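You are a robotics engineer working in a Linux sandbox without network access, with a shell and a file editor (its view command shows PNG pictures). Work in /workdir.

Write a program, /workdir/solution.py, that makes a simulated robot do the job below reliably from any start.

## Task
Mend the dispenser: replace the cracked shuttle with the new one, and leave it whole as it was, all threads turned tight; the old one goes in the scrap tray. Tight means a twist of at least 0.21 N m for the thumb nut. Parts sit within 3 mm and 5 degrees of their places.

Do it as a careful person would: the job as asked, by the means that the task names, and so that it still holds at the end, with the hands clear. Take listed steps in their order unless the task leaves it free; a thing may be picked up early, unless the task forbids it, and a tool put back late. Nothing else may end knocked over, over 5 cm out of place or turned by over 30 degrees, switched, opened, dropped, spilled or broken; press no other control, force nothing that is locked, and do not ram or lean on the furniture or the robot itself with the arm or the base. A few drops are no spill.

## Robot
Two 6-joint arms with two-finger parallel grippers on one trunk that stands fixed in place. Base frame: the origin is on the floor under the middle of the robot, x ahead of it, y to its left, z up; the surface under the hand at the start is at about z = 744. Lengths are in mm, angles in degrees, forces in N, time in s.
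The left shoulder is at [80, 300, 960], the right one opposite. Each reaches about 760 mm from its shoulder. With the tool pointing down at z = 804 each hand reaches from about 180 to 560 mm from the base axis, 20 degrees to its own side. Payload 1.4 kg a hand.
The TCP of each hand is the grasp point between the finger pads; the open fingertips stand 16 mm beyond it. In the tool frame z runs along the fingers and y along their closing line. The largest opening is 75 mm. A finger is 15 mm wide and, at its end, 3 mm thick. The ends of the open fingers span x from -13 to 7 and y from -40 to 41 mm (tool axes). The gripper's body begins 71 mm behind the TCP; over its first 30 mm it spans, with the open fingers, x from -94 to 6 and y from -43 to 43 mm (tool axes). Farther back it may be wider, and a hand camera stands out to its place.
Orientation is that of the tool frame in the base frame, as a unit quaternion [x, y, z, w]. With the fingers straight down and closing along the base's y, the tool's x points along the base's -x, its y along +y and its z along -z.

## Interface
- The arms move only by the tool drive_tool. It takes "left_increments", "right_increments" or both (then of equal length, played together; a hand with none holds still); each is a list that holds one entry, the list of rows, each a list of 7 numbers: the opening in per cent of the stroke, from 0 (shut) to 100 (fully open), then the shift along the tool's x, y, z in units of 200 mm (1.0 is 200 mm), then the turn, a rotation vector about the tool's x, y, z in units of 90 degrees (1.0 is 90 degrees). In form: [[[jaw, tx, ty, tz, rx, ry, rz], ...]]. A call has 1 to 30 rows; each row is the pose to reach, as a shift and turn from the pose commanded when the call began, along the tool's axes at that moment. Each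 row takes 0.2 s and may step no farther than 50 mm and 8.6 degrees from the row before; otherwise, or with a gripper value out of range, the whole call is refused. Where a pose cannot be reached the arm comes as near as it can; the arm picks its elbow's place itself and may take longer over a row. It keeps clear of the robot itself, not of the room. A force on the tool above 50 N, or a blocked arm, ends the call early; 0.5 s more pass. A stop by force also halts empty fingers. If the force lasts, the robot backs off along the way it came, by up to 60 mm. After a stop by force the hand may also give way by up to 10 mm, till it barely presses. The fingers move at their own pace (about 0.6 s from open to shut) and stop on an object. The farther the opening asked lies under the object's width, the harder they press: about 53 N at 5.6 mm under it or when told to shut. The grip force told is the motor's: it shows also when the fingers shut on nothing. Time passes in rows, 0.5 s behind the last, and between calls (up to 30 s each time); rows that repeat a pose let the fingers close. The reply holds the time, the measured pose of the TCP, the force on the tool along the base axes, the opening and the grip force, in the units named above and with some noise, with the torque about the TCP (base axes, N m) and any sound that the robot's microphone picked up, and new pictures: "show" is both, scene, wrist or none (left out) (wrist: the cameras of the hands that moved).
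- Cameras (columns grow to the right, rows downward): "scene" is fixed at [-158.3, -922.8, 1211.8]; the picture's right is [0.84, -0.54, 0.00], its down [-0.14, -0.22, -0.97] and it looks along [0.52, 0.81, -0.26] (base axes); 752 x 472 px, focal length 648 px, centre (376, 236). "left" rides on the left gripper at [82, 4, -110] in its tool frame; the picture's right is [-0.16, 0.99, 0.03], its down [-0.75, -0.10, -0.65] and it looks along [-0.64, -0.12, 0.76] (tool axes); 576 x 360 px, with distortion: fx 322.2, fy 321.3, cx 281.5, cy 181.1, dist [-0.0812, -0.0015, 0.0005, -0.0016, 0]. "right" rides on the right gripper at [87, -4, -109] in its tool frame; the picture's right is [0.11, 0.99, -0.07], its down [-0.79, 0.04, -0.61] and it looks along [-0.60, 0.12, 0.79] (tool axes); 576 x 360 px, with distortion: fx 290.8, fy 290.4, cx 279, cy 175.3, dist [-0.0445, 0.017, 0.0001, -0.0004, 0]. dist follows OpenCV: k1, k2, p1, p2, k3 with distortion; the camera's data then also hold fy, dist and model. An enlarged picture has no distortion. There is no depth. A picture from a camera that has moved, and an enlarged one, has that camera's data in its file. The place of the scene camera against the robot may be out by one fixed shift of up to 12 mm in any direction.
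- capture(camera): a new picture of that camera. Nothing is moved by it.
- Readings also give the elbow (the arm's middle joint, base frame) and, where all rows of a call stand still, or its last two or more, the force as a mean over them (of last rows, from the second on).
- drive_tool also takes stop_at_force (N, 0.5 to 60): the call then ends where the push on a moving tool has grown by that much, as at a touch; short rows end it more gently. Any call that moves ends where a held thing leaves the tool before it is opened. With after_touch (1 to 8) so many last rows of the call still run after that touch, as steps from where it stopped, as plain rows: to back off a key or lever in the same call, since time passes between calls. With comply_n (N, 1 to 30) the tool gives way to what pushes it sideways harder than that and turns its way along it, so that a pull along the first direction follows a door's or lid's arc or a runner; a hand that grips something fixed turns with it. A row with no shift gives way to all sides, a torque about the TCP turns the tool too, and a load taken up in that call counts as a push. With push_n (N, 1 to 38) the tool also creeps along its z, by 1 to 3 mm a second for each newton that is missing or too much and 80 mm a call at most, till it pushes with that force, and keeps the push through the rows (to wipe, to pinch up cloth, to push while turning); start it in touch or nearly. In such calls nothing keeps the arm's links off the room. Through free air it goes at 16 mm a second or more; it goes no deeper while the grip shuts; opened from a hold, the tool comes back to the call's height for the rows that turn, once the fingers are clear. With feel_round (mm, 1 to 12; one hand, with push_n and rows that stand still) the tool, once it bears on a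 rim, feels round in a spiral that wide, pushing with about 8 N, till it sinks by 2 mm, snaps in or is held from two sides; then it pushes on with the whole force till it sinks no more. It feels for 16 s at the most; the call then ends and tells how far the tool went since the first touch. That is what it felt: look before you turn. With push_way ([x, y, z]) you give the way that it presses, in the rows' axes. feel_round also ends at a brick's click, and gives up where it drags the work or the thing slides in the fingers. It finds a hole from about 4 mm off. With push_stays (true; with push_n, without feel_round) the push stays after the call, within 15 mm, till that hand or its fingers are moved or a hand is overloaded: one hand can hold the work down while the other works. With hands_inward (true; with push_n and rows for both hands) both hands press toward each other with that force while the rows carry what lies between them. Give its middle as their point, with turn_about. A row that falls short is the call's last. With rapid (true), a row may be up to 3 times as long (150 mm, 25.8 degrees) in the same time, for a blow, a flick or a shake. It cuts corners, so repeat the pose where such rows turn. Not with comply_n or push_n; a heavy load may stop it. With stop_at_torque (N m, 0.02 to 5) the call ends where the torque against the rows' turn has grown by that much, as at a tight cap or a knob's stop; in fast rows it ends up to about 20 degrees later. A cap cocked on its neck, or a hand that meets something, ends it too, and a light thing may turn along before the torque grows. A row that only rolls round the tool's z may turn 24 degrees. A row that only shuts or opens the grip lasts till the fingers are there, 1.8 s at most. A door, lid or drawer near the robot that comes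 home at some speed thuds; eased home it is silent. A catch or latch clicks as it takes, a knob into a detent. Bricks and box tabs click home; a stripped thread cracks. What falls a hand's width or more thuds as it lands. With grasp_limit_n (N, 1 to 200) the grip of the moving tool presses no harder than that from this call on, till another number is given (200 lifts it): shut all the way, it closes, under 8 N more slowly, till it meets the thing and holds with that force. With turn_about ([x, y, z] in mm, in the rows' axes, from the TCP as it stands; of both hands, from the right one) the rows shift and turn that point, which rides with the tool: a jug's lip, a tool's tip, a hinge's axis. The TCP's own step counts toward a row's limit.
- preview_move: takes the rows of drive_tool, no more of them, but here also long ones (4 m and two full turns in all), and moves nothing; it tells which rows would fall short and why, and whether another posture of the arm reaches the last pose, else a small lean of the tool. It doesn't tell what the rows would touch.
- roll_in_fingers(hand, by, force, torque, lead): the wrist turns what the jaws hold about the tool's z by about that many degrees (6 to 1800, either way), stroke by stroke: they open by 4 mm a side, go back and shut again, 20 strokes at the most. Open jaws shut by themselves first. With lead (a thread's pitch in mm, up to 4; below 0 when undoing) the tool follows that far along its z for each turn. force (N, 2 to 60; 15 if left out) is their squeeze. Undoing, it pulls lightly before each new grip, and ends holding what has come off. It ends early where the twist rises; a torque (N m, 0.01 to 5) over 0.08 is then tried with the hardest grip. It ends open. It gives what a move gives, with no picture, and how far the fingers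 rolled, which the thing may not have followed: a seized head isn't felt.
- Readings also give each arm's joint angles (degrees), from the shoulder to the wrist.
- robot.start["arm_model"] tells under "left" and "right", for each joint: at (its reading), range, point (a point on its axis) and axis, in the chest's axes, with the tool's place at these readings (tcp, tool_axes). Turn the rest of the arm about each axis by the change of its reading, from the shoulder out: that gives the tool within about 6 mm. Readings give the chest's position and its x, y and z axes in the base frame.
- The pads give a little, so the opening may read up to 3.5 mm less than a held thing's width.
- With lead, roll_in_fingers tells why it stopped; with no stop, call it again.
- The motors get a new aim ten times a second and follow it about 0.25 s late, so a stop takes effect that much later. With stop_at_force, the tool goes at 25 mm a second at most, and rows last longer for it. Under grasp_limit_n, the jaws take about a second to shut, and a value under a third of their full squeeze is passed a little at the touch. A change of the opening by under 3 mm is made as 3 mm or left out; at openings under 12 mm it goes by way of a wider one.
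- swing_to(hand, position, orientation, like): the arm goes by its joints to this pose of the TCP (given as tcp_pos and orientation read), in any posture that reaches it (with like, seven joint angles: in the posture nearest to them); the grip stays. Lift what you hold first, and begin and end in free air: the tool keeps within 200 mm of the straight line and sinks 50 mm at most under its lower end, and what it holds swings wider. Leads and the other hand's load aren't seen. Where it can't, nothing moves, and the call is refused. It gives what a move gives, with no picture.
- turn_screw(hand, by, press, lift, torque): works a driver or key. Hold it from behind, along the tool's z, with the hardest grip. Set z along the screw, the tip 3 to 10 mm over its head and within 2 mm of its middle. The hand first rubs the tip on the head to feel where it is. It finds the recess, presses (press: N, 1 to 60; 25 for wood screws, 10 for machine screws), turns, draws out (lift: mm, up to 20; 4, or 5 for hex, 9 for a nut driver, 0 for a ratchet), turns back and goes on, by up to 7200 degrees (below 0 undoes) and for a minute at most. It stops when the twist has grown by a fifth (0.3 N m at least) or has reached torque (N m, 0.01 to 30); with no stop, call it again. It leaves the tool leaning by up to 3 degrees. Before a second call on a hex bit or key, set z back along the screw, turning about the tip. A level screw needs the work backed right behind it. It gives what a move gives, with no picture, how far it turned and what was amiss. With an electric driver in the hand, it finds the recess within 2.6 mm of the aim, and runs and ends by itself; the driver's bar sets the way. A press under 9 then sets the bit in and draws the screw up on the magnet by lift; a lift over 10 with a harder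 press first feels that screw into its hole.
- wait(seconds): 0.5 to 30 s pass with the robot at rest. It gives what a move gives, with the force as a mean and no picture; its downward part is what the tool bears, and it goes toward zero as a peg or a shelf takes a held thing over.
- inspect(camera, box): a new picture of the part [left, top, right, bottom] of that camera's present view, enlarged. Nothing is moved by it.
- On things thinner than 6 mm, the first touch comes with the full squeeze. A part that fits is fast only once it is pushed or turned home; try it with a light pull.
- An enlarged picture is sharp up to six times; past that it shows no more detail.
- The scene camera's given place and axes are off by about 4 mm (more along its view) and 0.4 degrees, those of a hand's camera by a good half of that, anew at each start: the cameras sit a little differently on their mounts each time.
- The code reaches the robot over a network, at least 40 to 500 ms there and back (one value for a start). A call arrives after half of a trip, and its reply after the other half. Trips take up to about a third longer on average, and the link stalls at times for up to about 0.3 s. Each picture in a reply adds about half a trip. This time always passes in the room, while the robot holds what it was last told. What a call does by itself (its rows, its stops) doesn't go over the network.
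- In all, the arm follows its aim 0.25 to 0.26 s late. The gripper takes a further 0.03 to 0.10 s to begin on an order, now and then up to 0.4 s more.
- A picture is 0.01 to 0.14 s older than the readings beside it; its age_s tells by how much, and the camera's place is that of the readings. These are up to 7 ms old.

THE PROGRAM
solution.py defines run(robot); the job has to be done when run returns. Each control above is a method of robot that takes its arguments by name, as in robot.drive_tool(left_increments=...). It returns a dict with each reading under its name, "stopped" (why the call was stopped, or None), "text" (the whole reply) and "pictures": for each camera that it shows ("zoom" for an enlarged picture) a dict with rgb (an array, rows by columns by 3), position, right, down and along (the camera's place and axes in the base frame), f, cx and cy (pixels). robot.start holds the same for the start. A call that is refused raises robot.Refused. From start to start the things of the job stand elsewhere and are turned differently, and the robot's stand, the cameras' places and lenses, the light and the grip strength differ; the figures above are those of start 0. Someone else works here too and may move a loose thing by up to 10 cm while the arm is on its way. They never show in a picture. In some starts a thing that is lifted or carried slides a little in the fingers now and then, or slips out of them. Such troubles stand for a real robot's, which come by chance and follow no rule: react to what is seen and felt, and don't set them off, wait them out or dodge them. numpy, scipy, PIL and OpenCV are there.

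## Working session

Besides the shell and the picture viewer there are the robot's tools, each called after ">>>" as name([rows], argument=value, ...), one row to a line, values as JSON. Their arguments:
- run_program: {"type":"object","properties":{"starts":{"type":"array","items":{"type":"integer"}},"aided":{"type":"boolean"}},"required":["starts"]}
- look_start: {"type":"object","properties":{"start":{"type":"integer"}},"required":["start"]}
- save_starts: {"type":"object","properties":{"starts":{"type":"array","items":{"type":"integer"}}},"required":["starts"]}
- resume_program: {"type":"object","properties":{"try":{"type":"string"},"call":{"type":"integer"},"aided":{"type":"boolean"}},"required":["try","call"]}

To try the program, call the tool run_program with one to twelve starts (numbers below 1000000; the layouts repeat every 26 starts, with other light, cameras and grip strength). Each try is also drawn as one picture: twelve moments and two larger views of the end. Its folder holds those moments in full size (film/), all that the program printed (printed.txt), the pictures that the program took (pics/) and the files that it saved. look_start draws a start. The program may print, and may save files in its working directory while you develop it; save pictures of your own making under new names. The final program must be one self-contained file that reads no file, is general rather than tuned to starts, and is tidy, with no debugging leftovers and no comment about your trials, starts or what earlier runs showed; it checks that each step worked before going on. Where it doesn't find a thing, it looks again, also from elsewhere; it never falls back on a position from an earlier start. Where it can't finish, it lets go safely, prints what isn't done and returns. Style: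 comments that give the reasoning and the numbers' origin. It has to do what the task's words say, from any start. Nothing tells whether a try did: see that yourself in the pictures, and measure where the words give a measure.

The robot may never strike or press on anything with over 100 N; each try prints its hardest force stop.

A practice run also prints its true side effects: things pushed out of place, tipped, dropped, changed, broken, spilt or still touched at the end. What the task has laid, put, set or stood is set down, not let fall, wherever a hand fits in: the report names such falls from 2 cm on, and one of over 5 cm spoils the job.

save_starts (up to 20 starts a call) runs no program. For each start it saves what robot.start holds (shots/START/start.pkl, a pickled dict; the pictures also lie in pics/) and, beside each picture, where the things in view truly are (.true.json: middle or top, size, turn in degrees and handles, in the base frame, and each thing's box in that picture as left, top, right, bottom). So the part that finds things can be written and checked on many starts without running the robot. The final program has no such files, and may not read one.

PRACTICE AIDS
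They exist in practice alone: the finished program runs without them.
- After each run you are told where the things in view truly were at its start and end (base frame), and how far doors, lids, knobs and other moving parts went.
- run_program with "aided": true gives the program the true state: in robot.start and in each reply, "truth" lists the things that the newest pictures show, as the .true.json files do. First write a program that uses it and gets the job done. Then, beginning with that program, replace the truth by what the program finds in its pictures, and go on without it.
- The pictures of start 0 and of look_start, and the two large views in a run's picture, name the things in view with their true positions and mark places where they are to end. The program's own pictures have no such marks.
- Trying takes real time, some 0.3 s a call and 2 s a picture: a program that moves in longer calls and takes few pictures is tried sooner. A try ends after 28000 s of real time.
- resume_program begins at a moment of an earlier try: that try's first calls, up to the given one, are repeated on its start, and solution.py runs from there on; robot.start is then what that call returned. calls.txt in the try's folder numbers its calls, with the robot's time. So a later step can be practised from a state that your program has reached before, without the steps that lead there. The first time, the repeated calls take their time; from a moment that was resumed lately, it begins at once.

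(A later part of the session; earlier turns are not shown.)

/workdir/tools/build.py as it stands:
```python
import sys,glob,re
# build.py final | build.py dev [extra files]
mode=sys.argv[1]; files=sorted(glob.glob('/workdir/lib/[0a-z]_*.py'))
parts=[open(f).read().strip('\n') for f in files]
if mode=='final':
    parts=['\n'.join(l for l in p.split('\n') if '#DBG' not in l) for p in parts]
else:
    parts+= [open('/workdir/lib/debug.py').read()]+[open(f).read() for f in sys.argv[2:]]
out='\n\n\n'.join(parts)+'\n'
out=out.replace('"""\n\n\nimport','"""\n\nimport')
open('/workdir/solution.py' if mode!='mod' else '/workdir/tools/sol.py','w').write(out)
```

```bash
cd /workdir && python3 tools/build.py mod && (time (python3 tools/mock.py $(seq 0 12) > /tmp/m1.txt 2>&1 & python3 tools/mock.py $(seq 13 25) > /tmp/m2.txt 2>&1; wait)); cat /tmp/m1.txt /tmp/m2.txt | cut -c1-140 | tail -40; python3 tools/build.py final; awk 'length>120' solution.py; wc -l solution.py; python3 -c "import ast;ast.parse(open('solution.py').read())"; grep -n "DBG\|log(\|overlay\|truth" solution.py
```

```text
0 ok sim 541s calls 191 pics 54 cpu 9 slack 8 X1.00l-1/66/0 Nl25/160 Nl41/130 X1.00l-1/66/0 P0.79r45 L1.3/1.0 X1.00l-1/66/0 P0.57l26r L0.3/1
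1 ok sim 574s calls 212 pics 60 cpu 25 slack 5 X0.96r1/66/0 Nl25/150 Nl25/140 X0.96r1/66/0 P0.50l48r L1.8/0.7 P0.77r37 L0.7/1.0 X0.96r1/66/0
2 ok sim 521s calls 188 pics 52 cpu 12 slack 8 X0.96r1/66/0 Nl33/120 Nl25/130 X0.96r1/66/0 P0.54l48r L0.3/1.0 P0.77r37 L1.4/1.0 X0.96r1/66/0
3 ok sim 502s calls 178 pics 51 cpu 3 slack 8 X1.00l-1/66/0 Nl25/150 Nl33/120 X1.00l-1/66/0 P0.64r48 L1.8/1.0 X1.00l-1/66/0 P0.88r45 L0.8/1.
4 ok sim 533s calls 183 pics 54 cpu 12 slack 8 X0.62r1/66/0 Nl25/160 Nl25/160 X0.62r1/66/0 P0.60l48 L1.7/0.9 X0.62r1/66/0 P0.50r12r L0.5/1.0
5 ok sim 521s calls 184 pics 54 cpu 15 slack 8 X0.97r1/66/0 Nl25/150 Nl25/160 X0.97r1/66/0 P0.45l48r L1.2/1.0 P0.77r37 L1.4/1.0 X0.97r1/66/0
6 ok sim 538s calls 197 pics 53 cpu 10 slack 7 X1.00l-1/66/0 Nl25/140 Nl41/100 X1.00l-1/66/0 P1.00r48 L1.1/1.0 X1.00l-1/66/0 P0.66l42r L0.2/
7 ok sim 514s calls 179 pics 51 cpu 8 slack 8 X1.00r1/61/0 Nl25/130 Nl41/130 X1.00r1/61/0 P0.86l48 L1.7/1.0 X1.00r1/66/0 P0.91l45 L0.9/1.0 y
8 ok sim 528s calls 184 pics 53 cpu 10 slack 8 X0.69l-1/66/0 Nl25/160 Nl25/150 X0.69l-1/66/0 P0.80r42 L1.4/1.0 X0.69l-1/66/0 P0.61l42r L0.1/
9 ok sim 480s calls 168 pics 51 cpu 9 slack 6 X0.75l-1/56/0 Nl25/160 Nl25/150 X0.75l-1/56/0 P1.00r48 L1.3/0.9 X0.75l-1/56/0 P0.49r48 L0.8/1.
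10 ok sim 569s calls 205 pics 57 cpu 20 slack 8 X1.00r1/66/0 Nl33/130 Nl33/130 X1.00r1/66/0 P0.52l48r L3.5/0.9 P0.77r37 L0.9/1.0 X1.00r1/66/
11 ok sim 560s calls 194 pics 54 cpu 15 slack 8 X1.00r1/66/0 Nl25/130 Nl25/140 X1.00r1/66/0 P0.56l45 L7.6/1.0 X1.00r1/66/0 P0.31r42r L0.7/0.
12 ok sim 526s calls 192 pics 57 cpu 15 slack 2 S-30 Nl25/160 Nl25/160 X1.00r1/66/0 P0.83l48 L7.1/1.0 X1.00r1/66/0 P0.66l12r L0.6/1.0 P0.83l
13 ok sim 574s calls 206 pics 57 cpu 21 slack 8 X1.00l-1/66/0 Nl25/160 Nl41/120 X1.00l-1/66/0 P0.97r48 L1.4/1.0 X1.00l-1/66/0 P0.39r37r L5.3
14 ok sim 576s calls 202 pics 57 cpu 27 slack 7 X0.62r1/66/0 Nl25/150 Nl25/160 X0.62r1/66/0 P0.48l42r L1.4/1.0 P0.61l26 L5.3/1.0 X0.62r1/66/
15 ok sim 466s calls 165 pics 51 cpu 10 slack 8 X0.39l-1/66/0 X0.39l-1/66/0 X0.66l-1/56/0 X-0.16r1/56/0 X0.66l-1/56/0 X0.02r1/66/0 X0.25l-1/
16 ok sim 521s calls 187 pics 54 cpu 9 slack 10 X1.00l-1/66/0 Nl25/160 Nl41/140 X1.00l-1/66/0 P1.00r48 L1.4/0.9 X1.00l-1/66/0 P0.70r12r L0.5
17 ok sim 550s calls 187 pics 54 cpu 20 slack 8 X0.71r1/66/0 Nl25/160 Nl25/150 X0.71r1/66/0 P0.42l48r L1.1/1.0 P0.61r37 L4.9/1.0 X0.71r1/66/
18 ok sim 558s calls 203 pics 56 cpu 23 slack 8 X0.97r1/66/0 Nl33/120 Nl25/160 X0.97r1/66/0 P0.85l48 L5.9/1.0 X0.97r1/66/0 P0.44l37r L0.8/1.
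19 ok sim 492s calls 176 pics 51 cpu 5 slack 8 X1.00l-1/66/0 Nl25/140 Nl41/130 X1.00l-1/66/0 P0.98r48 L1.5/0.9 X1.00l-1/66/0 P0.83r45 L1.5/1
20 ok sim 532s calls 191 pics 54 cpu 9 slack 8 X0.89l-1/61/0 Nl25/130 Nl41/130 X0.89l-1/61/0 P0.98r48 L1.2/0.9 X1.00r1/66/0 P0.66r12r L0.6/1
21 ok sim 568s calls 205 pics 57 cpu 14 slack 7 X1.00l-1/66/0 Nl25/160 Nl25/130 X1.00l-1/66/0 P0.44r45r L0.8/1.0 P0.58r12 L1.0/1.0 X1.00l-1/
22 ok sim 508s calls 185 pics 54 cpu 12 slack 9 X0.89r1/61/0 Nl25/140 Nl33/140 X0.89r1/61/0 P0.67l48 L1.8/1.0 X0.89r1/61/0 P0.38l37r L0.2/1.
23 ok sim 532s calls 189 pics 57 cpu 16 slack 7 S-30 Nl25/160 Nl25/160 X0.99r1/66/0 P1.00l48 L6.0/1.0 X0.99r1/66/0 P0.67r12r L0.8/1.0 P0.85l
24 ok sim 546s calls 194 pics 54 cpu 16 slack 6 X0.89r1/61/0 Nl33/120 Nl25/140 X0.89r1/61/0 P0.76l48 L1.8/1.0 X1.00r1/66/0 P0.69r12r L0.2/1.
25 ok sim 556s calls 199 pics 57 cpu 20 slack 8 X1.00r1/66/0 Nl25/150 Nl25/150 X1.00r1/66/0 P0.52l48r L1.4/1.0 P0.77r37 L1.0/0.9 X1.00r1/66/
2553 solution.py
real	3m23.884s
user	6m3.450s
sys	0m0.321s
```

>>> run_program(starts=[300,301,302,303,304,305,306,307,308,309,310,311])

```text
start 300: the program ran to its end; ended at 984 s after 435 calls; force stops 0; side effects: none; picture: runs/040_start300/film.png
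truly, at the start (base frame, mm): dispenser base middle [457.0, 240.0, 825.0], turned -174.0 degrees; shuttle middle [416.0, 52.0, 757.0], turned 97.0 degrees; guide plate middle [458.0, 234.0, 814.0], turned -174.0 degrees; pink hopper cone middle [458.0, 234.0, 823.0], turned -174.0 degrees; hopper tube middle [458.0, 234.0, 853.0], turned -174.0 degrees; top plate middle [458.0, 234.0, 899.0], turned -174.0 degrees; thumb nut middle [509.0, 240.0, 905.0], turned -174.0 degrees; thumb nut middle [407.0, 228.0, 905.0], turned -174.0 degrees; cracked shuttle middle [458.0, 231.0, 808.0], turned -174.0 degrees; scrap tray top [458.0, -101.0, 745.0], turned -110.0 degrees; folded pink t-shirt middle [364.0, -532.0, 771.0], turned -94.0 degrees; folded pink t-shirt middle [367.0, -539.0, 751.0], turned -96.0 degrees; scrap tray middle [458.0, -101.0, 756.0], turned -110.0 degrees; kit leaflet middle [648.0, -426.0, 875.0], turned 130.0 degrees
truly, at the end (base frame, mm): dispenser base middle [457.0, 240.0, 825.0], turned -173.0 degrees; shuttle middle [406.0, 53.0, 757.0], turned -47.0 degrees; guide plate middle [457.0, 234.0, 814.0], turned -173.0 degrees; pink hopper cone middle [457.0, 234.0, 823.0], turned -173.0 degrees; hopper tube middle [457.0, 234.0, 853.0], turned -173.0 degrees; top plate middle [458.0, 234.0, 899.0], turned -174.0 degrees; thumb nut middle [480.0, 237.0, 905.0], turned 85.0 degrees; thumb nut middle [432.0, 232.0, 905.0], turned 94.0 degrees; cracked shuttle middle [460.0, -89.0, 760.0], turned -109.0 degrees; scrap tray top [458.0, -101.0, 745.0], turned -110.0 degrees; folded pink t-shirt middle [364.0, -532.0, 771.0], turned -94.0 degrees; folded pink t-shirt middle [367.0, -539.0, 751.0], turned -96.0 degrees; scrap tray middle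 [458.0, -101.0, 756.0], turned -110.0 degrees; kit leaflet middle [648.0, -426.0, 875.0], turned 130.0 degrees
Trouble in fitting the new shuttle: the left arm has no free way.
Trouble in fitting the new shuttle: the left arm has no free way.
Trouble in fitting the new shuttle: the left arm has no free way.
Trouble in fitting the new shuttle: the left arm has no free way.
Trouble in fitting the new shuttle: the left arm has no free way.
Trouble in fitting the new shuttle: the left arm has no free way.
Trouble in fitting the new shuttle: the left arm has no free way.
Trouble in fitting the new shuttle: the left arm has no free way.
Trouble in fitting the new shuttle: the left arm has no free way.
Trouble in fitting the new shuttle: the left arm stopped: stopped in row 1 (left hand): the held thing left the tool; the commanded pose is now the measured one.
Not done: fitting the new shuttle; putting back the first nut; putting back the second nut; turning the dispenser back; tightening the nuts.

start 301: the program ran to its end; ended at 907 s after 391 calls; force stops 0; side effects: none; picture: runs/040_start301/film.png
truly, at the start (base frame, mm): dispenser base middle [405.0, 115.0, 826.0], turned -54.0 degrees; shuttle middle [506.0, -22.0, 762.0], turned -46.0 degrees; guide plate middle [409.0, 119.0, 815.0], turned -54.0 degrees; pink hopper cone middle [409.0, 119.0, 824.0], turned -54.0 degrees; hopper tube middle [409.0, 119.0, 852.0], turned -54.0 degrees; top plate middle [409.0, 119.0, 895.0], turned -54.0 degrees; thumb nut middle [381.0, 157.0, 900.0], turned -54.0 degrees; thumb nut middle [437.0, 80.0, 900.0], turned -54.0 degrees; cracked shuttle middle [411.0, 120.0, 810.0], turned -54.0 degrees; scrap tray top [649.0, -70.0, 752.0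], turned -53.0 degrees; spinner leaflet middle [425.0, 547.0, 886.0], turned 135.0 degrees; dispenser leaflet middle [732.0, 232.0, 886.0], turned -45.0 degrees; scrap tray middle [649.0, -70.0, 763.0], turned -53.0 degrees; price sign middle [536.0, 658.0, 779.0], turned 123.0 degrees
truly, at the end (base frame, mm): dispenser base middle [403.0, 125.0, 826.0], turned -49.0 degrees; shuttle middle [409.0, 131.0, 810.0], turned -49.0 degrees; guide plate middle [407.0, 129.0, 815.0], turned -50.0 degrees; pink hopper cone middle [406.0, 129.0, 824.0], turned -49.0 degrees; hopper tube middle [407.0, 129.0, 852.0], turned -49.0 degrees; top plate middle [407.0, 128.0, 895.0], turned -50.0 degrees; thumb nut middle [376.0, 164.0, 900.0], turned -1.0 degrees; thumb nut middle [438.0, 92.0, 900.0], turned -40.0 degrees; cracked shuttle middle [660.0, -80.0, 766.0], turned -53.0 degrees; scrap tray top [649.0, -70.0, 752.0], turned -53.0 degrees; spinner leaflet middle [425.0, 547.0, 886.0], turned 135.0 degrees
Done: the new shuttle is in, both nuts are tight, and the cracked shuttle lies in the scrap tray.

start 302: the program ran to its end; ended at 977 s after 424 calls; force stops 0; side effects: none; picture: runs/040_start302/film.png
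truly, at the start (base frame, mm): dispenser base middle [522.0, 196.0, 818.0], turned -61.0 degrees; shuttle middle [469.0, -54.0, 751.0], turned 78.0 degrees; guide plate middle [527.0, 198.0, 807.0], turned -61.0 degrees; pink hopper cone middle [527.0, 198.0, 817.0], turned -61.0 degrees; hopper tube middle [527.0, 198.0, 846.0], turned -61.0 degrees; top plate middle [527.0, 198.0, 891.0], turned -61.0 degrees; thumb nut middle [502.0, 242.0, 897.0], turned -61.0 degrees; thumb nut middle [551.0, 154.0, 897.0], turned -61.0 degrees; cracked shuttle middle [529.0, 200.0, 801.0], turned -61.0 degrees; scrap tray top [532.0, -173.0, 740.0], turned -77.0 degrees; scrap tray middle [532.0, -173.0, 751.0], turned -77.0 degrees; folded pink t-shirt middle [546.0, -582.0, 766.0], turned -83.0 degrees; folded pink t-shirt middle [551.0, -588.0, 746.0], turned -86.0 degrees; spinner leaflet middle [769.0, 468.0, 868.0], turned 96.0 degrees
truly, at the end (base frame, mm): dispenser base middle [517.0, 194.0, 818.0], turned -62.0 degrees; shuttle middle [525.0, 198.0, 801.0], turned -62.0 degrees; guide plate middle [522.0, 197.0, 807.0], turned -62.0 degrees; pink hopper cone middle [522.0, 197.0, 817.0], turned -62.0 degrees; hopper tube middle [522.0, 197.0, 846.0], turned -62.0 degrees; top plate middle [522.0, 198.0, 891.0], turned -62.0 degrees; thumb nut middle [498.0, 241.0, 897.0], turned -83.0 degrees; thumb nut middle [545.0, 153.0, 897.0], turned 24.0 degrees; cracked shuttle middle [528.0, -162.0, 755.0], turned -77.0 degrees; scrap tray top [532.0, -173.0, 740.0], turned -77.0 degrees; folded pink t-shirt middle [546.0, -582.0, 766.0], turned -83.0 degrees
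Done: the new shuttle is in, both nuts are tight, and the cracked shuttle lies in the scrap tray.

start 303: the program ran to its end; ended at 971 s after 427 calls; force stops 0; side effects: none; picture: runs/040_start303/film.png
truly, at the start (base frame, mm): dispenser base middle [434.0, 78.0, 824.0], turned -106.0 degrees; shuttle middle [532.0, -74.0, 752.0], turned -75.0 degrees; guide plate middle [440.0, 76.0, 812.0], turned -106.0 degrees; pink hopper cone middle [440.0, 76.0, 822.0], turned -106.0 degrees; hopper tube middle [440.0, 76.0, 853.0], turned -106.0 degrees; top plate middle [440.0, 76.0, 901.0], turned -106.0 degrees; thumb nut middle [454.0, 128.0, 907.0], turned -106.0 degrees; thumb nut middle [426.0, 25.0, 907.0], turned -106.0 degrees; cracked shuttle middle [443.0, 75.0, 805.0], turned -106.0 degrees; scrap tray top [642.0, -152.0, 740.0], turned -51.0 degrees; spinner leaflet middle [402.0, 483.0, 872.0], turned 135.0 degrees; scrap tray middle [642.0, -152.0, 751.0], turned -51.0 degrees; price sign middle [520.0, 609.0, 770.0], turned 149.0 degrees; dispenser leaflet middle [710.0, 169.0, 872.0], turned -45.0 degrees
truly, at the end (base frame, mm): dispenser base middle [431.0, 79.0, 824.0], turned -105.0 degrees; shuttle middle [440.0, 76.0, 805.0], turned -104.0 degrees; guide plate middle [437.0, 77.0, 812.0], turned -105.0 degrees; pink hopper cone middle [437.0, 77.0, 822.0], turned -104.0 degrees; hopper tube middle [436.0, 77.0, 853.0], turned -104.0 degrees; top plate middle [436.0, 77.0, 901.0], turned -105.0 degrees; thumb nut middle [450.0, 129.0, 907.0], turned -37.0 degrees; thumb nut middle [423.0, 26.0, 907.0], turned -43.0 degrees; cracked shuttle middle [652.0, -162.0, 756.0], turned 129.0 degrees; scrap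 tray top [642.0, -152.0, 740.0], turned -51.0 degrees; spinner leaflet middle [402.0, 483.0, 872.0], turned 135.0 degrees; price sign middle [520.0, 609.0, 770.0], turned 149.0 degrees
Done: the new shuttle is in, both nuts are tight, and the cracked shuttle lies in the scrap tray.

start 304: the program ran to its end; ended at 1134 s after 504 calls; force stops 0; side effects: none; picture: runs/040_start304/film.png
truly, at the start (base frame, mm): dispenser base middle [529.0, 231.0, 820.0], turned -165.0 degrees; shuttle middle [567.0, 72.0, 757.0], turned 130.0 degrees; guide plate middle [530.0, 226.0, 809.0], turned -165.0 degrees; pink hopper cone middle [530.0, 226.0, 818.0], turned -165.0 degrees; hopper tube middle [530.0, 226.0, 846.0], turned -165.0 degrees; top plate middle [530.0, 226.0, 887.0], turned -165.0 degrees; thumb nut middle [575.0, 238.0, 893.0], turned -165.0 degrees; thumb nut middle [485.0, 214.0, 893.0], turned -165.0 degrees; cracked shuttle middle [531.0, 223.0, 804.0], turned -165.0 degrees; scrap tray top [516.0, -92.0, 748.0], turned -127.0 degrees; scrap tray middle [516.0, -92.0, 759.0], turned -127.0 degrees; folded pink t-shirt middle [503.0, -608.0, 773.0], turned -86.0 degrees; folded pink t-shirt middle [508.0, -615.0, 753.0], turned -89.0 degrees
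truly, at the end (base frame, mm): dispenser base middle [528.0, 228.0, 820.0], turned -164.0 degrees; shuttle middle [530.0, 220.0, 804.0], turned -164.0 degrees; guide plate middle [530.0, 223.0, 809.0], turned -164.0 degrees; pink hopper cone middle [529.0, 223.0, 818.0], turned -164.0 degrees; hopper tube middle [530.0, 223.0, 846.0], turned -165.0 degrees; top plate middle [530.0, 223.0, 887.0], turned -164.0 degrees; thumb nut middle [574.0, 236.0, 893.0], turned -143.0 degrees; thumb nut middle [485.0, 211.0, 893.0], turned -58.0 degrees; cracked shuttle middle [521.0, -83.0, 762.0], turned -127.0 degrees; scrap tray top [516.0, -92.0, 748.0], turned -127.0 degrees; folded pink t-shirt middle [503.0, -608.0, 773.0], turned -86.0 degrees; folded pink t-shirt middle [508.0, -615.0, 753.0], turned -89.0 degrees
Trouble in fitting the new shuttle: the new shuttle isn't home.
Done: the new shuttle is in, both nuts are tight, and the cracked shuttle lies in the scrap tray.

start 305: the program ran to its end; ended at 1037 s after 465 calls; force stops 0; side effects: none; picture: runs/040_start305/film.png
truly, at the start (base frame, mm): dispenser base middle [530.0, 145.0, 825.0], turned -85.0 degrees; shuttle middle [562.0, -81.0, 760.0], turned -91.0 degrees; guide plate middle [536.0, 146.0, 814.0], turned -85.0 degrees; pink hopper cone middle [536.0, 146.0, 823.0], turned -85.0 degrees; hopper tube middle [536.0, 146.0, 851.0], turned -85.0 degrees; top plate middle [536.0, 146.0, 894.0], turned -85.0 degrees; thumb nut middle [532.0, 193.0, 900.0], turned -85.0 degrees; thumb nut middle [539.0, 98.0, 900.0], turned -85.0 degrees; cracked shuttle middle [538.0, 146.0, 808.0], turned -85.0 degrees; scrap tray top [550.0, -239.0, 750.0], turned -88.0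 degrees; scrap tray middle [550.0, -239.0, 760.0], turned -88.0 degrees; folded pink t-shirt middle [498.0, -658.0, 776.0], turned -88.0 degrees; folded pink t-shirt middle [503.0, -665.0, 756.0], turned -90.0 degrees; spinner leaflet middle [801.0, 372.0, 884.0], turned 91.0 degrees
truly, at the end (base frame, mm): dispenser base middle [528.0, 145.0, 825.0], turned -85.0 degrees; shuttle middle [537.0, 145.0, 808.0], turned -85.0 degrees; guide plate middle [534.0, 146.0, 814.0], turned -85.0 degrees; pink hopper cone middle [534.0, 146.0, 823.0], turned -85.0 degrees; hopper tube middle [533.0, 146.0, 851.0], turned -85.0 degrees; top plate middle [533.0, 146.0, 894.0], turned -85.0 degrees; thumb nut middle [530.0, 193.0, 900.0], turned -1.0 degrees; thumb nut middle [538.0, 97.0, 900.0], turned -23.0 degrees; cracked shuttle middle [550.0, -228.0, 764.0], turned -87.0 degrees; scrap tray top [550.0, -239.0, 750.0], turned -88.0 degrees; scrap tray middle [550.0, -239.0, 760.0], turned -88.0 degrees; folded pink t-shirt middle [498.0, -658.0, 776.0], turned -88.0 degrees
Done: the new shuttle is in, both nuts are tight, and the cracked shuttle lies in the scrap tray.

start 306: the program ran to its end; ended at 959 s after 453 calls; force stops 0; side effects: none; picture: runs/040_start306/film.png
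truly, at the start (base frame, mm): dispenser base middle [530.0, 122.0, 818.0], turned -93.0 degrees; shuttle middle [487.0, -36.0, 753.0], turned 77.0 degrees; guide plate middle [535.0, 122.0, 807.0], turned -93.0 degrees; pink hopper cone middle [535.0, 122.0, 817.0], turned -93.0 degrees; hopper tube middle [535.0, 122.0, 845.0], turned -93.0 degrees; top plate middle [535.0, 122.0, 889.0], turned -93.0 degrees; thumb nut middle [537.0, 171.0, 895.0], turned -93.0 degrees; thumb nut middle [533.0, 73.0, 895.0], turned -93.0 degrees; cracked shuttle middle [538.0, 122.0, 802.0], turned -93.0 degrees; scrap tray top [476.0, -214.0, 742.0], turned -98.0 degrees; scrap tray middle [476.0, -214.0, 753.0], turned -98.0 degrees; folded pink t-shirt middle [424.0, -636.0, 768.0], turned -91.0 degrees; folded pink t-shirt middle [428.0, -643.0, 748.0], turned -94.0 degrees; spinner leaflet middle [789.0, 373.0, 877.0], turned 88.0 degrees; dispenser leaflet middle [769.0, -66.0, 877.0], turned -92.0 degrees; kit leaflet middle [776.0, -509.0, 877.0], turned 87.0 degrees
truly, at the end (base frame, mm): dispenser base middle [521.0, 122.0, 818.0], turned -91.0 degrees; shuttle middle [530.0, 122.0, 802.0], turned -91.0 degrees; guide plate middle [527.0, 122.0, 807.0], turned -91.0 degrees; pink hopper cone middle [527.0, 122.0, 816.0], turned -90.0 degrees; hopper tube middle [527.0, 122.0, 845.0], turned -92.0 degrees; top plate middle [527.0, 122.0, 889.0], turned -91.0 degrees; thumb nut middle [527.0, 171.0, 895.0], turned -12.0 degrees; thumb nut middle [525.0, 73.0, 895.0], turned -24.0 degrees; cracked shuttle middle [477.0, -202.0, 757.0], turned -99.0 degrees; scrap tray top [476.0, -214.0, 742.0], turned -98.0 degrees; folded pink t-shirt middle [424.0, -636.0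, 768.0], turned -91.0 degrees; scrap tray middle [476.0, -214.0, 753.0], turned -98.0 degrees; folded pink t-shirt middle [428.0, -643.0, 748.0], turned -94.0 degrees
Done: the new shuttle is in, both nuts are tight, and the cracked shuttle lies in the scrap tray.

start 307: the program ran to its end; ended at 923 s after 434 calls; force stops 0; side effects: none; picture: runs/040_start307/film.png
truly, at the start (base frame, mm): dispenser base middle [485.0, 218.0, 835.0], turned -62.0 degrees; shuttle middle [545.0, 45.0, 765.0], turned 80.0 degrees; guide plate middle [490.0, 221.0, 823.0], turned -62.0 degrees; pink hopper cone middle [490.0, 221.0, 833.0], turned -62.0 degrees; hopper tube middle [490.0, 221.0, 863.0], turned -62.0 degrees; top plate middle [490.0, 221.0, 910.0], turned -62.0 degrees; thumb nut middle [466.0, 267.0, 916.0], turned -62.0 degrees; thumb nut middle [514.0, 175.0, 916.0], turned -62.0 degrees; cracked shuttle middle [493.0, 222.0, 817.0], turned -62.0 degrees; scrap tray top [494.0, -181.0, 754.0], turned -106.0 degrees; scrap tray middle [494.0, -181.0, 764.0], turned -106.0 degrees; folded pink t-shirt middle [472.0, -613.0, 780.0], turned -87.0 degrees; folded pink t-shirt middle [477.0, -620.0, 760.0], turned -90.0 degrees
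truly, at the end (base frame, mm): dispenser base middle [484.0, 218.0, 835.0], turned -62.0 degrees; shuttle middle [492.0, 222.0, 817.0], turned -63.0 degrees; guide plate middle [489.0, 220.0, 823.0], turned -61.0 degrees; pink hopper cone middle [489.0, 220.0, 833.0], turned -61.0 degrees; hopper tube middle [489.0, 220.0, 863.0], turned -62.0 degrees; top plate middle [489.0, 220.0, 910.0], turned -62.0 degrees; thumb nut middle [465.0, 266.0, 916.0], turned -3.0 degrees; thumb nut middle [513.0, 174.0, 916.0], turned 34.0 degrees; cracked shuttle middle [492.0, -195.0, 769.0], turned -106.0 degrees; scrap tray top [494.0, -181.0, 754.0], turned -106.0 degrees; folded pink t-shirt middle [472.0, -613.0, 780.0], turned -87.0 degrees; scrap tray middle [494.0, -181.0, 764.0], turned -106.0 degrees; folded pink t-shirt middle [477.0, -620.0, 760.0], turned -90.0 degrees
Done: the new shuttle is in, both nuts are tight, and the cracked shuttle lies in the scrap tray.

start 308: the program ran to its end; ended at 981 s after 434 calls; force stops 0; side effects: none; picture: runs/040_start308/film.png
truly, at the start (base frame, mm): dispenser base middle [512.0, 139.0, 826.0], turned -101.0 degrees; shuttle middle [553.0, -23.0, 761.0], turned -136.0 degrees; guide plate middle [517.0, 138.0, 815.0], turned -101.0 degrees; pink hopper cone middle [517.0, 138.0, 824.0], turned -101.0 degrees; hopper tube middle [517.0, 138.0, 853.0], turned -101.0 degrees; top plate middle [517.0, 138.0, 897.0], turned -101.0 degrees; thumb nut middle [526.0, 186.0, 902.0], turned -101.0 degrees; thumb nut middle [508.0, 90.0, 902.0], turned -101.0 degrees; cracked shuttle middle [520.0, 138.0, 809.0], turned -101.0 degrees; scrap tray middle [515.0, -157.0, 762.0], turned -108.0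 degrees; folded pink t-shirt middle [464.0, -583.0, 776.0], turned -90.0 degrees; folded pink t-shirt middle [468.0, -590.0, 756.0], turned -93.0 degrees; kit leaflet middle [781.0, -465.0, 885.0], turned 77.0 degrees
truly, at the end (base frame, mm): dispenser base middle [505.0, 138.0, 826.0], turned -99.0 degrees; shuttle middle [513.0, 137.0, 809.0], turned -99.0 degrees; guide plate middle [511.0, 137.0, 815.0], turned -99.0 degrees; pink hopper cone middle [511.0, 137.0, 824.0], turned -99.0 degrees; hopper tube middle [510.0, 137.0, 853.0], turned -99.0 degrees; top plate middle [510.0, 137.0, 897.0], turned -99.0 degrees; thumb nut middle [518.0, 185.0, 902.0], turned -102.0 degrees; thumb nut middle [502.0, 89.0, 902.0], turned -115.0 degrees; cracked shuttle middle [518.0, -147.0, 765.0], turned -109.0 degrees; scrap tray top [515.0, -157.0, 750.0], turned -108.0 degrees; folded pink t-shirt middle [464.0, -583.0, 776.0], turned -90.0 degrees; folded pink t-shirt middle [468.0, -590.0, 756.0], turned -93.0 degrees; scrap tray middle [515.0, -157.0, 762.0], turned -108.0 degrees
Done: the new shuttle is in, both nuts are tight, and the cracked shuttle lies in the scrap tray.

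start 309: the program ran to its end; ended at 998 s after 491 calls; force stops 0; side effects: none; picture: runs/040_start309/film.png
truly, at the start (base frame, mm): dispenser base middle [470.0, 229.0, 823.0], turned -90.0 degrees; shuttle middle [409.0, -14.0, 760.0], turned 108.0 degrees; guide plate middle [475.0, 229.0, 812.0], turned -90.0 degrees; pink hopper cone middle [475.0, 229.0, 821.0], turned -90.0 degrees; hopper tube middle [475.0, 229.0, 849.0], turned -90.0 degrees; top plate middle [475.0, 229.0, 891.0], turned -90.0 degrees; thumb nut middle [475.0, 276.0, 896.0], turned -90.0 degrees; thumb nut middle [476.0, 182.0, 896.0], turned -90.0 degrees; cracked shuttle middle [478.0, 229.0, 807.0], turned -90.0 degrees; scrap tray top [460.0, -132.0, 750.0], turned -97.0 degrees; scrap tray middle [460.0, -132.0, 760.0], turned -97.0 degrees; folded pink t-shirt middle [424.0, -621.0, 776.0], turned -90.0 degrees; folded pink t-shirt middle [428.0, -628.0, 756.0], turned -93.0 degrees; spinner leaflet middle [772.0, 394.0, 884.0], turned 89.0 degrees; kit leaflet middle [746.0, -544.0, 884.0], turned 75.0 degrees; dispenser leaflet middle [759.0, -46.0, 884.0], turned -91.0 degrees
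truly, at the end (base frame, mm): dispenser base middle [476.0, 229.0, 823.0], turned -87.0 degrees; shuttle middle [484.0, 229.0, 807.0], turned -88.0 degrees; guide plate middle [482.0, 229.0, 812.0], turned -88.0 degrees; pink hopper cone middle [482.0, 229.0, 821.0], turned -88.0 degrees; hopper tube middle [481.0, 229.0, 849.0], turned -88.0 degrees; top plate middle [481.0, 229.0, 891.0], turned -88.0 degrees; thumb nut middle [479.0, 276.0, 896.0], turned 21.0 degrees; thumb nut middle [483.0, 182.0, 896.0], turned 47.0 degrees; cracked shuttle middle [466.0, -140.0, 764.0], turned -95.0 degrees; scrap tray top [460.0, -132.0, 750.0], turned -97.0 degrees; folded pink t-shirt middle [424.0, -621.0, 776.0], turned -90.0 degrees; folded pink t-shirt middle [428.0, -628.0, 756.0], turned -93.0 degrees; scrap tray middle [460.0, -132.0, 760.0], turned -97.0 degrees
Done: the new shuttle is in, both nuts are tight, and the cracked shuttle lies in the scrap tray.

start 310: the program ran to its end; ended at 1180 s after 500 calls; force stops 0; side effects: none; picture: runs/040_start310/film.png
truly, at the start (base frame, mm): dispenser base middle [522.0, 117.0, 812.0], turned -136.0 degrees; shuttle middle [403.0, -13.0, 747.0], turned 160.0 degrees; guide plate middle [526.0, 113.0, 801.0], turned -136.0 degrees; pink hopper cone middle [526.0, 113.0, 811.0], turned -136.0 degrees; hopper tube middle [526.0, 113.0, 839.0], turned -136.0 degrees; top plate middle [526.0, 113.0, 883.0], turned -136.0 degrees; thumb nut middle [561.0, 147.0, 889.0], turned -136.0 degrees; thumb nut middle [490.0, 79.0, 889.0], turned -136.0 degrees; cracked shuttle middle [528.0, 111.0, 796.0], turned -136.0 degrees; scrap tray top [319.0, -152.0, 736.0], turned -142.0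 degrees; scrap tray middle [319.0, -152.0, 748.0], turned -142.0 degrees; dispenser leaflet middle [619.0, -247.0, 871.0], turned -139.0 degrees; kit leaflet middle [276.0, -573.0, 871.0], turned 15.0 degrees; spinner hook middle [716.0, -559.0, 755.0], turned -49.0 degrees
truly, at the end (base frame, mm): dispenser base middle [507.0, 105.0, 812.0], turned -135.0 degrees; shuttle middle [514.0, 99.0, 796.0], turned -136.0 degrees; guide plate middle [512.0, 101.0, 801.0], turned -135.0 degrees; pink hopper cone middle [512.0, 101.0, 811.0], turned -135.0 degrees; hopper tube middle [512.0, 102.0, 839.0], turned -135.0 degrees; top plate middle [512.0, 101.0, 883.0], turned -136.0 degrees; thumb nut middle [546.0, 136.0, 889.0], turned -104.0 degrees; thumb nut middle [477.0, 67.0, 889.0], turned -40.0 degrees; cracked shuttle middle [324.0, -156.0, 751.0], turned -142.0 degrees; scrap tray top [319.0, -152.0, 736.0], turned -142.0 degrees; kit leaflet middle [276.0, -573.0, 871.0], turned 15.0 degrees; scrap tray middle [319.0, -152.0, 748.0], turned -142.0 degrees; folded pink t-shirt middle [-33.0, -401.0, 742.0], turned -140.0 degrees; dispenser leaflet middle [619.0, -247.0, 871.0], turned -139.0 degrees
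Trouble in taking off the second nut: the fingers have missed the thumb nut.
Done: the new shuttle is in, both nuts are tight, and the cracked shuttle lies in the scrap tray.

start 311: the program ran to its end; ended at 1151 s after 478 calls; force stops 0; side effects: none; picture: runs/040_start311/film.png
truly, at the start (base frame, mm): dispenser base middle [497.0, 146.0, 817.0], turned -112.0 degrees; shuttle middle [537.0, -97.0, 750.0], turned -156.0 degrees; guide plate middle [502.0, 144.0, 805.0], turned -112.0 degrees; pink hopper cone middle [502.0, 144.0, 815.0], turned -112.0 degrees; hopper tube middle [502.0, 144.0, 844.0], turned -112.0 degrees; top plate middle [502.0, 144.0, 889.0], turned -112.0 degrees; thumb nut middle [521.0, 190.0, 894.0], turned -112.0 degrees; thumb nut middle [483.0, 97.0, 894.0], turned -112.0 degrees; cracked shuttle middle [505.0, 142.0, 800.0], turned -112.0 degrees; scrap tray top [474.0, -245.0, 739.0], turned -97.0 degrees; scrap tray middle [474.0, -245.0, 749.0], turned -97.0 degrees; folded pink t-shirt middle [403.0, -636.0, 765.0], turned -93.0 degrees; folded pink t-shirt middle [406.0, -644.0, 745.0], turned -96.0 degrees; kit leaflet middle [706.0, -532.0, 869.0], turned 82.0 degrees; spinner leaflet middle [803.0, 359.0, 869.0], turned 86.0 degrees; dispenser leaflet middle [767.0, -79.0, 869.0], turned -94.0 degrees
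truly, at the end (base frame, mm): dispenser base middle [495.0, 146.0, 817.0], turned -112.0 degrees; shuttle middle [504.0, 142.0, 800.0], turned -112.0 degrees; guide plate middle [501.0, 143.0, 805.0], turned -112.0 degrees; pink hopper cone middle [501.0, 143.0, 815.0], turned -112.0 degrees; hopper tube middle [501.0, 143.0, 844.0], turned -112.0 degrees; top plate middle [501.0, 143.0, 889.0], turned -112.0 degrees; thumb nut middle [519.0, 190.0, 894.0], turned -35.0 degrees; thumb nut middle [482.0, 97.0, 894.0], turned -47.0 degrees; cracked shuttle middle [482.0, -244.0, 754.0], turned 95.0 degrees; scrap tray top [474.0, -245.0, 739.0], turned -97.0 degrees; folded pink t-shirt middle [403.0, -636.0, 765.0], turned -93.0 degrees; scrap tray middle [474.0, -245.0, 749.0], turned -97.0 degrees; folded pink t-shirt middle [406.0, -644.0, 745.0], turned -96.0 degrees
Done: the new shuttle is in, both nuts are tight, and the cracked shuttle lies in the scrap tray.
```

View /workdir/runs/040_start300/film.png

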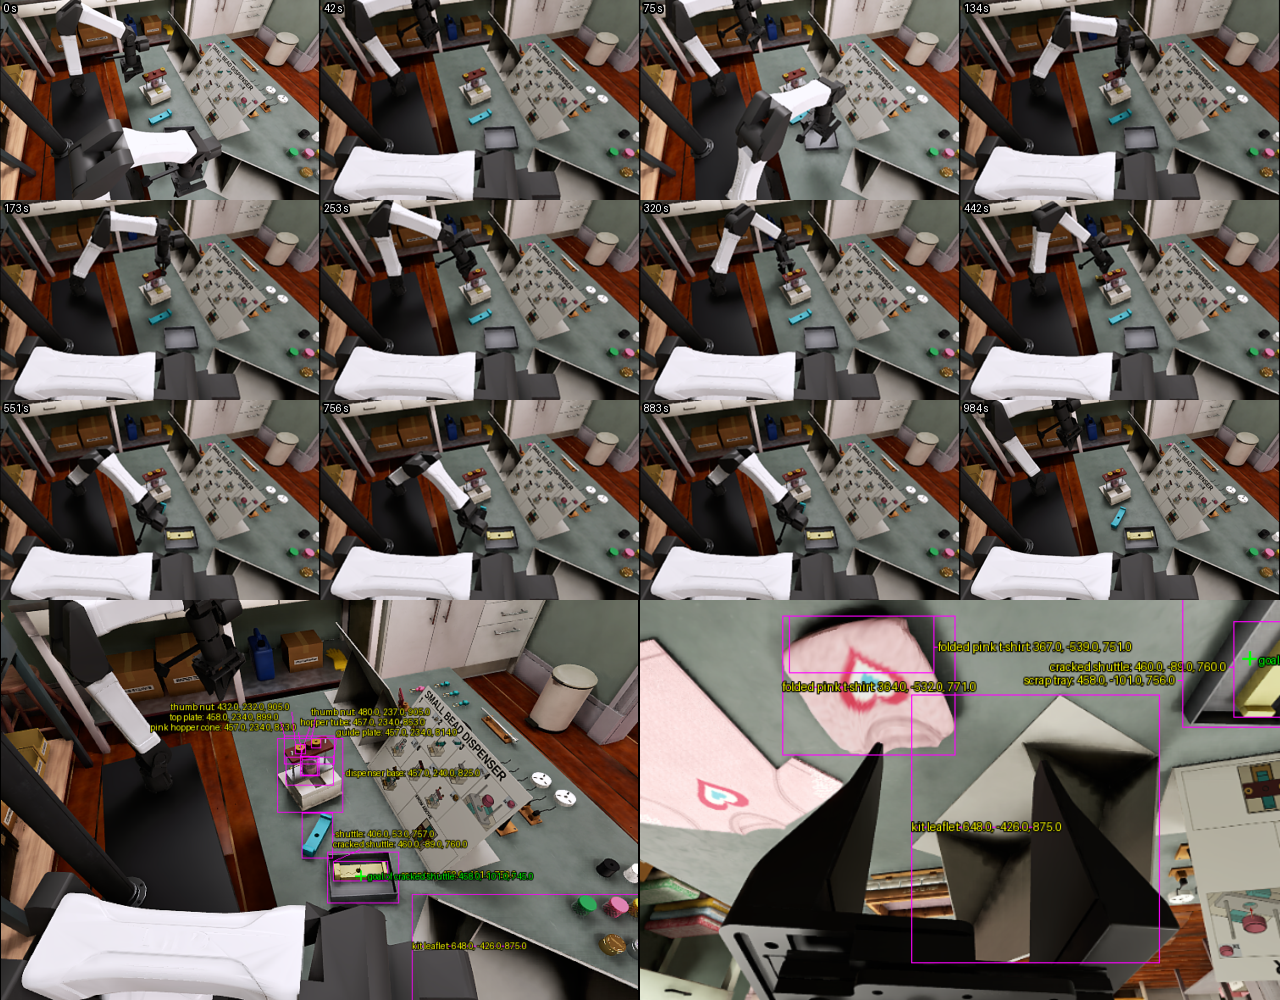

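```bash
cd /workdir && cp solution.py /tmp/final_040.py && cp -r lib /tmp/lib_040 && sed -n 195,290p runs/040_start300/calls.txt | cut -c1-200; ls runs/040_start300 runs/040_start300/pics | head -30; cat tools/mock.py | head -80
```

```text
195 495.3 s drive_tool
196 495.6 s capture
197 497.5 s drive_tool
198 500.1 s drive_tool
199 500.4 s capture
200 502.6 s drive_tool
201 503.8 s drive_tool
202 505.2 s drive_tool
203 505.5 s capture
204 510.4 s drive_tool
205 512.5 s drive_tool
206 514.4 s drive_tool
207 516.7 s drive_tool
208 519.1 s drive_tool
209 521.5 s drive_tool
210 523.9 s drive_tool
211 525.3 s drive_tool
212 526.9 s drive_tool
213 531.6 s drive_tool
214 531.9 s capture
215 534.0 s drive_tool
216 536.6 s drive_tool
217 536.9 s capture
218 539.1 s drive_tool
219 540.3 s drive_tool
220 541.7 s drive_tool
221 548.7 s drive_tool
222 550.8 s drive_tool
223 552.8 s drive_tool
224 555.0 s drive_tool
225 557.2 s drive_tool
226 559.6 s drive_tool
227 562.0 s drive_tool
228 564.4 s drive_tool
229 565.8 s drive_tool
230 567.4 s drive_tool
231 571.1 s drive_tool
232 571.4 s capture
233 573.3 s drive_tool
234 573.6 s capture
235 575.6 s drive_tool
236 575.9 s capture
237 580.5 s drive_tool
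238 580.8 s capture
239 582.6 s drive_tool
240 585.2 s drive_tool
241 585.5 s capture
242 587.6 s drive_tool
243 588.9 s drive_tool
244 590.3 s drive_tool
245 597.3 s drive_tool
246 599.3 s drive_tool
247 601.3 s drive_tool
248 603.5 s drive_tool
249 605.9 s drive_tool
250 608.3 s drive_tool
251 610.7 s drive_tool
252 612.1 s drive_tool
253 613.7 s drive_tool
254 617.4 s drive_tool
255 617.6 s capture
256 619.6 s drive_tool
257 619.9 s capture
258 621.8 s drive_tool
259 622.1 s capture
260 626.7 s drive_tool
261 627.0 s capture
262 628.9 s drive_tool
263 631.5 s drive_tool
264 631.7 s capture
265 633.9 s drive_tool
266 635.3 s drive_tool
267 636.7 s drive_tool
268 643.9 s drive_tool
269 645.9 s drive_tool
270 647.8 s drive_tool
271 650.0 s drive_tool
272 652.5 s drive_tool
273 654.9 s drive_tool
274 657.2 s drive_tool
275 658.6 s drive_tool
276 660.2 s drive_tool
277 663.9 s drive_tool
278 664.1 s capture
279 666.1 s drive_tool
280 666.4 s capture
281 668.3 s drive_tool
282 668.6 s capture
283 673.2 s drive_tool
284 673.5 s capture
285 675.4 s drive_tool
286 678.0 s drive_tool
287 678.3 s capture
288 680.5 s drive_tool
289 681.9 s drive_tool
290 683.3 s drive_tool
runs/040_start300:
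calls.txt
film
film.png
pics
printed.txt
solution.py

runs/040_start300/pics:
000_left.json
000_left.png
000_right.json
000_right.png
000_scene.json
000_scene.png
007_left.json
007_left.png
009_right.json
009_right.png
012_left.json
012_left.png
014_right.json
014_right.png
018_right.json
018_right.png
021_right.json
021_right.png
023_right.json
023_right.png
026_right.json
import os,sys,time,traceback; sys.path.insert(0,'/workdir/tools')
from ck import *
import truth
class Mock:
    class Refused(Exception): pass
    def __init__(s,job): s.job=job; s.t=0; s.calls=0; s.state=dict(job.link.state); s.cmd={a.side:a.commanded for a in job.arms}; s.low=[99,None]; s.slack=99
    def put(s,side,T):
        s.cmd[side]=T; s.state=dict(s.state); s.state[side+'_tcp_pos']=T[:3,3].tolist(); s.state[side+'_orientation']=Rotation.from_matrix(T[:3,:3]).as_quat().tolist()
        s.state.update(stopped=None,text='',time_s=s.t)
    def drive_tool(s,**k):
        side='left' if 'left_increments' in k else 'right'; rows=np.array(k[side+'_increments'][0]); T0=s.cmd[side]; P=np.eye(4); f=3 if k.get('rapid') else 1
        arm=s.job.arms[side=='right']
        assert 1<=len(rows)<=30
        for r in rows:
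            Q=pose(rot(r[4:]*90),r[1:4]*200); d=offset(P,Q); P=Q
            assert norm(d[:3])<=50*f and norm(d[3:])<=8.6*f and 0<=r[0]<=100,(d,r[0])
            s.slack=min(s.slack,arm.linkage.slack(arm.linkage.angles(T0@Q)))
        s.t+=0.2*len(rows)+0.8; s.calls+=1; s.put(side,T0@P)
        w=rows[-1,0]*.75
        if w==0:
            held=[t for t in s.job.things if t.carrier is arm]; w=held[0].width-3 if held else 24
        s.state[side+'_gripper_width']=w
        if 'stop_at_torque' in k: s.state['stopped']='torque'
        return s.state
    def swing_to(s,hand,position,orientation,like):
        s.put(hand,pose(Rotation.from_quat(orientation).as_matrix(),position)); return s.state
sol.record=lambda *a:None
PICS=[0]
def pic(*a): PICS[0]+=1
Arm.holds=lambda s,w:s.opening==0
Scene.picture=pic
class Dummy:
    def teal(s): return s
def look(s,arm,*e): pic(); e and pic(); return [Dummy()]*2
Scene.look=look; Scene.refine=lambda *a,**k:True; Scene.note=lambda *a:True
sol.fit=lambda v,b,T,*a:(T,1); sol.overlay=lambda *a:None; sol.fit_in_patch=lambda v,p,b,T,*a:(T,1)
NutHand.twist=lambda s:0.1
class F:
    def __init__(s,n): s.start=pickle.load(open(f'/workdir/shots/{n}/start.pkl','rb'))
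def make(n):
    fs=sorted(f for f in glob.glob('/workdir/runs/03*_start*/ck_0.pkl') if int(f.split('start')[1].split('/')[0])%26==n)
    j=Job(F(n)); th=truth.things(n)
    for f in glob.glob(f'/workdir/runs/01[5-9]_start{n}/rec.pkl'):
        for x in pickle.load(open(f,'rb'))[:30]: th+=[t for t in x[2].get('truth',[]) if 'centre' in t]
    T,k=truth_pose(th); d={t['name']:t for t in th}
    for m in (n+26,n+52):
        if glob.glob(f'/workdir/shots/{m}'):
            for t in truth.things(m): d.setdefault(t['name'],t)
    j.resize(k); j.place=T; j.base.put(shift(-float(os.environ.get('NEAR',0)))@T); j.table=T[2,3]
    j.new.put(upright([*d['shuttle']['centre'][:2],j.table],d['shuttle']['yaw'])@shift(y=-3.25*k))
    t=d['scrap tray']; j.tray.body=tray_body(t['size'][0]/2-1.5,t['size'][1]/2-1.5,t['size'][2]); j.tray.put(upright([*t['centre'][:2],j.table],t['yaw']))
    if fs: o=load(fs[-1]); j.table_room,j.back_room=CELL*cv2.distanceTransform(binary_fill_holes(o.table_room>0).astype(np.uint8),cv2.DIST_L2,3),o.back_room
    else:
        m=np.zeros(MAP.shape[:2],np.uint8); P=np.vstack([apply(S,b.starts)[:,1::-1] for b,S in j.placed()])
        cv2.fillConvexPoly(m,cv2.convexHull(((P-MAP[0,0,::-1])/CELL).astype(np.int32)),1); m=cv2.dilate(m,np.ones((61,61)))
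        j.table_room=CELL*cv2.distanceTransform(m,cv2.DIST_L2,3); j.back_room=np.full(m.shape,200.)
    j.table_room=j.table_room-CELL*cv2.distanceTransform((j.table_room<=0).astype(np.uint8),cv2.DIST_L2,3)
    for a in j.arms:
        a.commanded=shift(-60,0,max(0,1000-a.commanded[2,3]))@a.commanded@pose(about(1,-10))
    j.link.robot=r=Mock(j)
    for a in j.arms: r.put(a.side,a.commanded)
    j.link.state=r.state
    return j
if __name__=='__main__':
    NOTES=[]
    def lg(*a):
        if a[0] in('PLAN',): NOTES.append(f"P{a[1]:.2f}{a[2][0]}{a[4]:.0f}"+('r' if a[-1] else ''))
        if a[0]=='STAND': NOTES.clear(); NOTES.append(f'S{a[3]}')
        if a[0]=='EXCHANGE': NOTES.append(f"X{a[1]:.2f}{a[2][0]}{a[3]}/{a[4]}/{a[5]}")
        if a[0]=='NUTHAND' and len(NOTES)<3: NOTES.append(f"N{a[1][0]}{a[2]}/{a[4]-a[3]:.0f}")
        if a[0]=='path' and (a[2]<.5 or a[3].min()<2): NOTES.append(f"safe{a[2]:.1f}/{a[3].min():.0f}@{a[3].argmin()}")
        if a[0]=='path' and (a[5] or a[4]>3): NOTES.append(f"{'L' if a[5] else 'r'}{a[4]:.1f}/{a[2]:.1f}")
        if a[0]=='NOSE': NOTES.append(f'yaw{a[1]}')
    sol.log=lg
    for n in map(int,sys.argv[1:]):
        NOTES.clear(); t0=time.time(); PICS[0]=0
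        try: j=make(n)
        except KeyError as e: print(n,'missing',e); continue
        try:
            for name,step in j.steps()[1:-2]: step()
```

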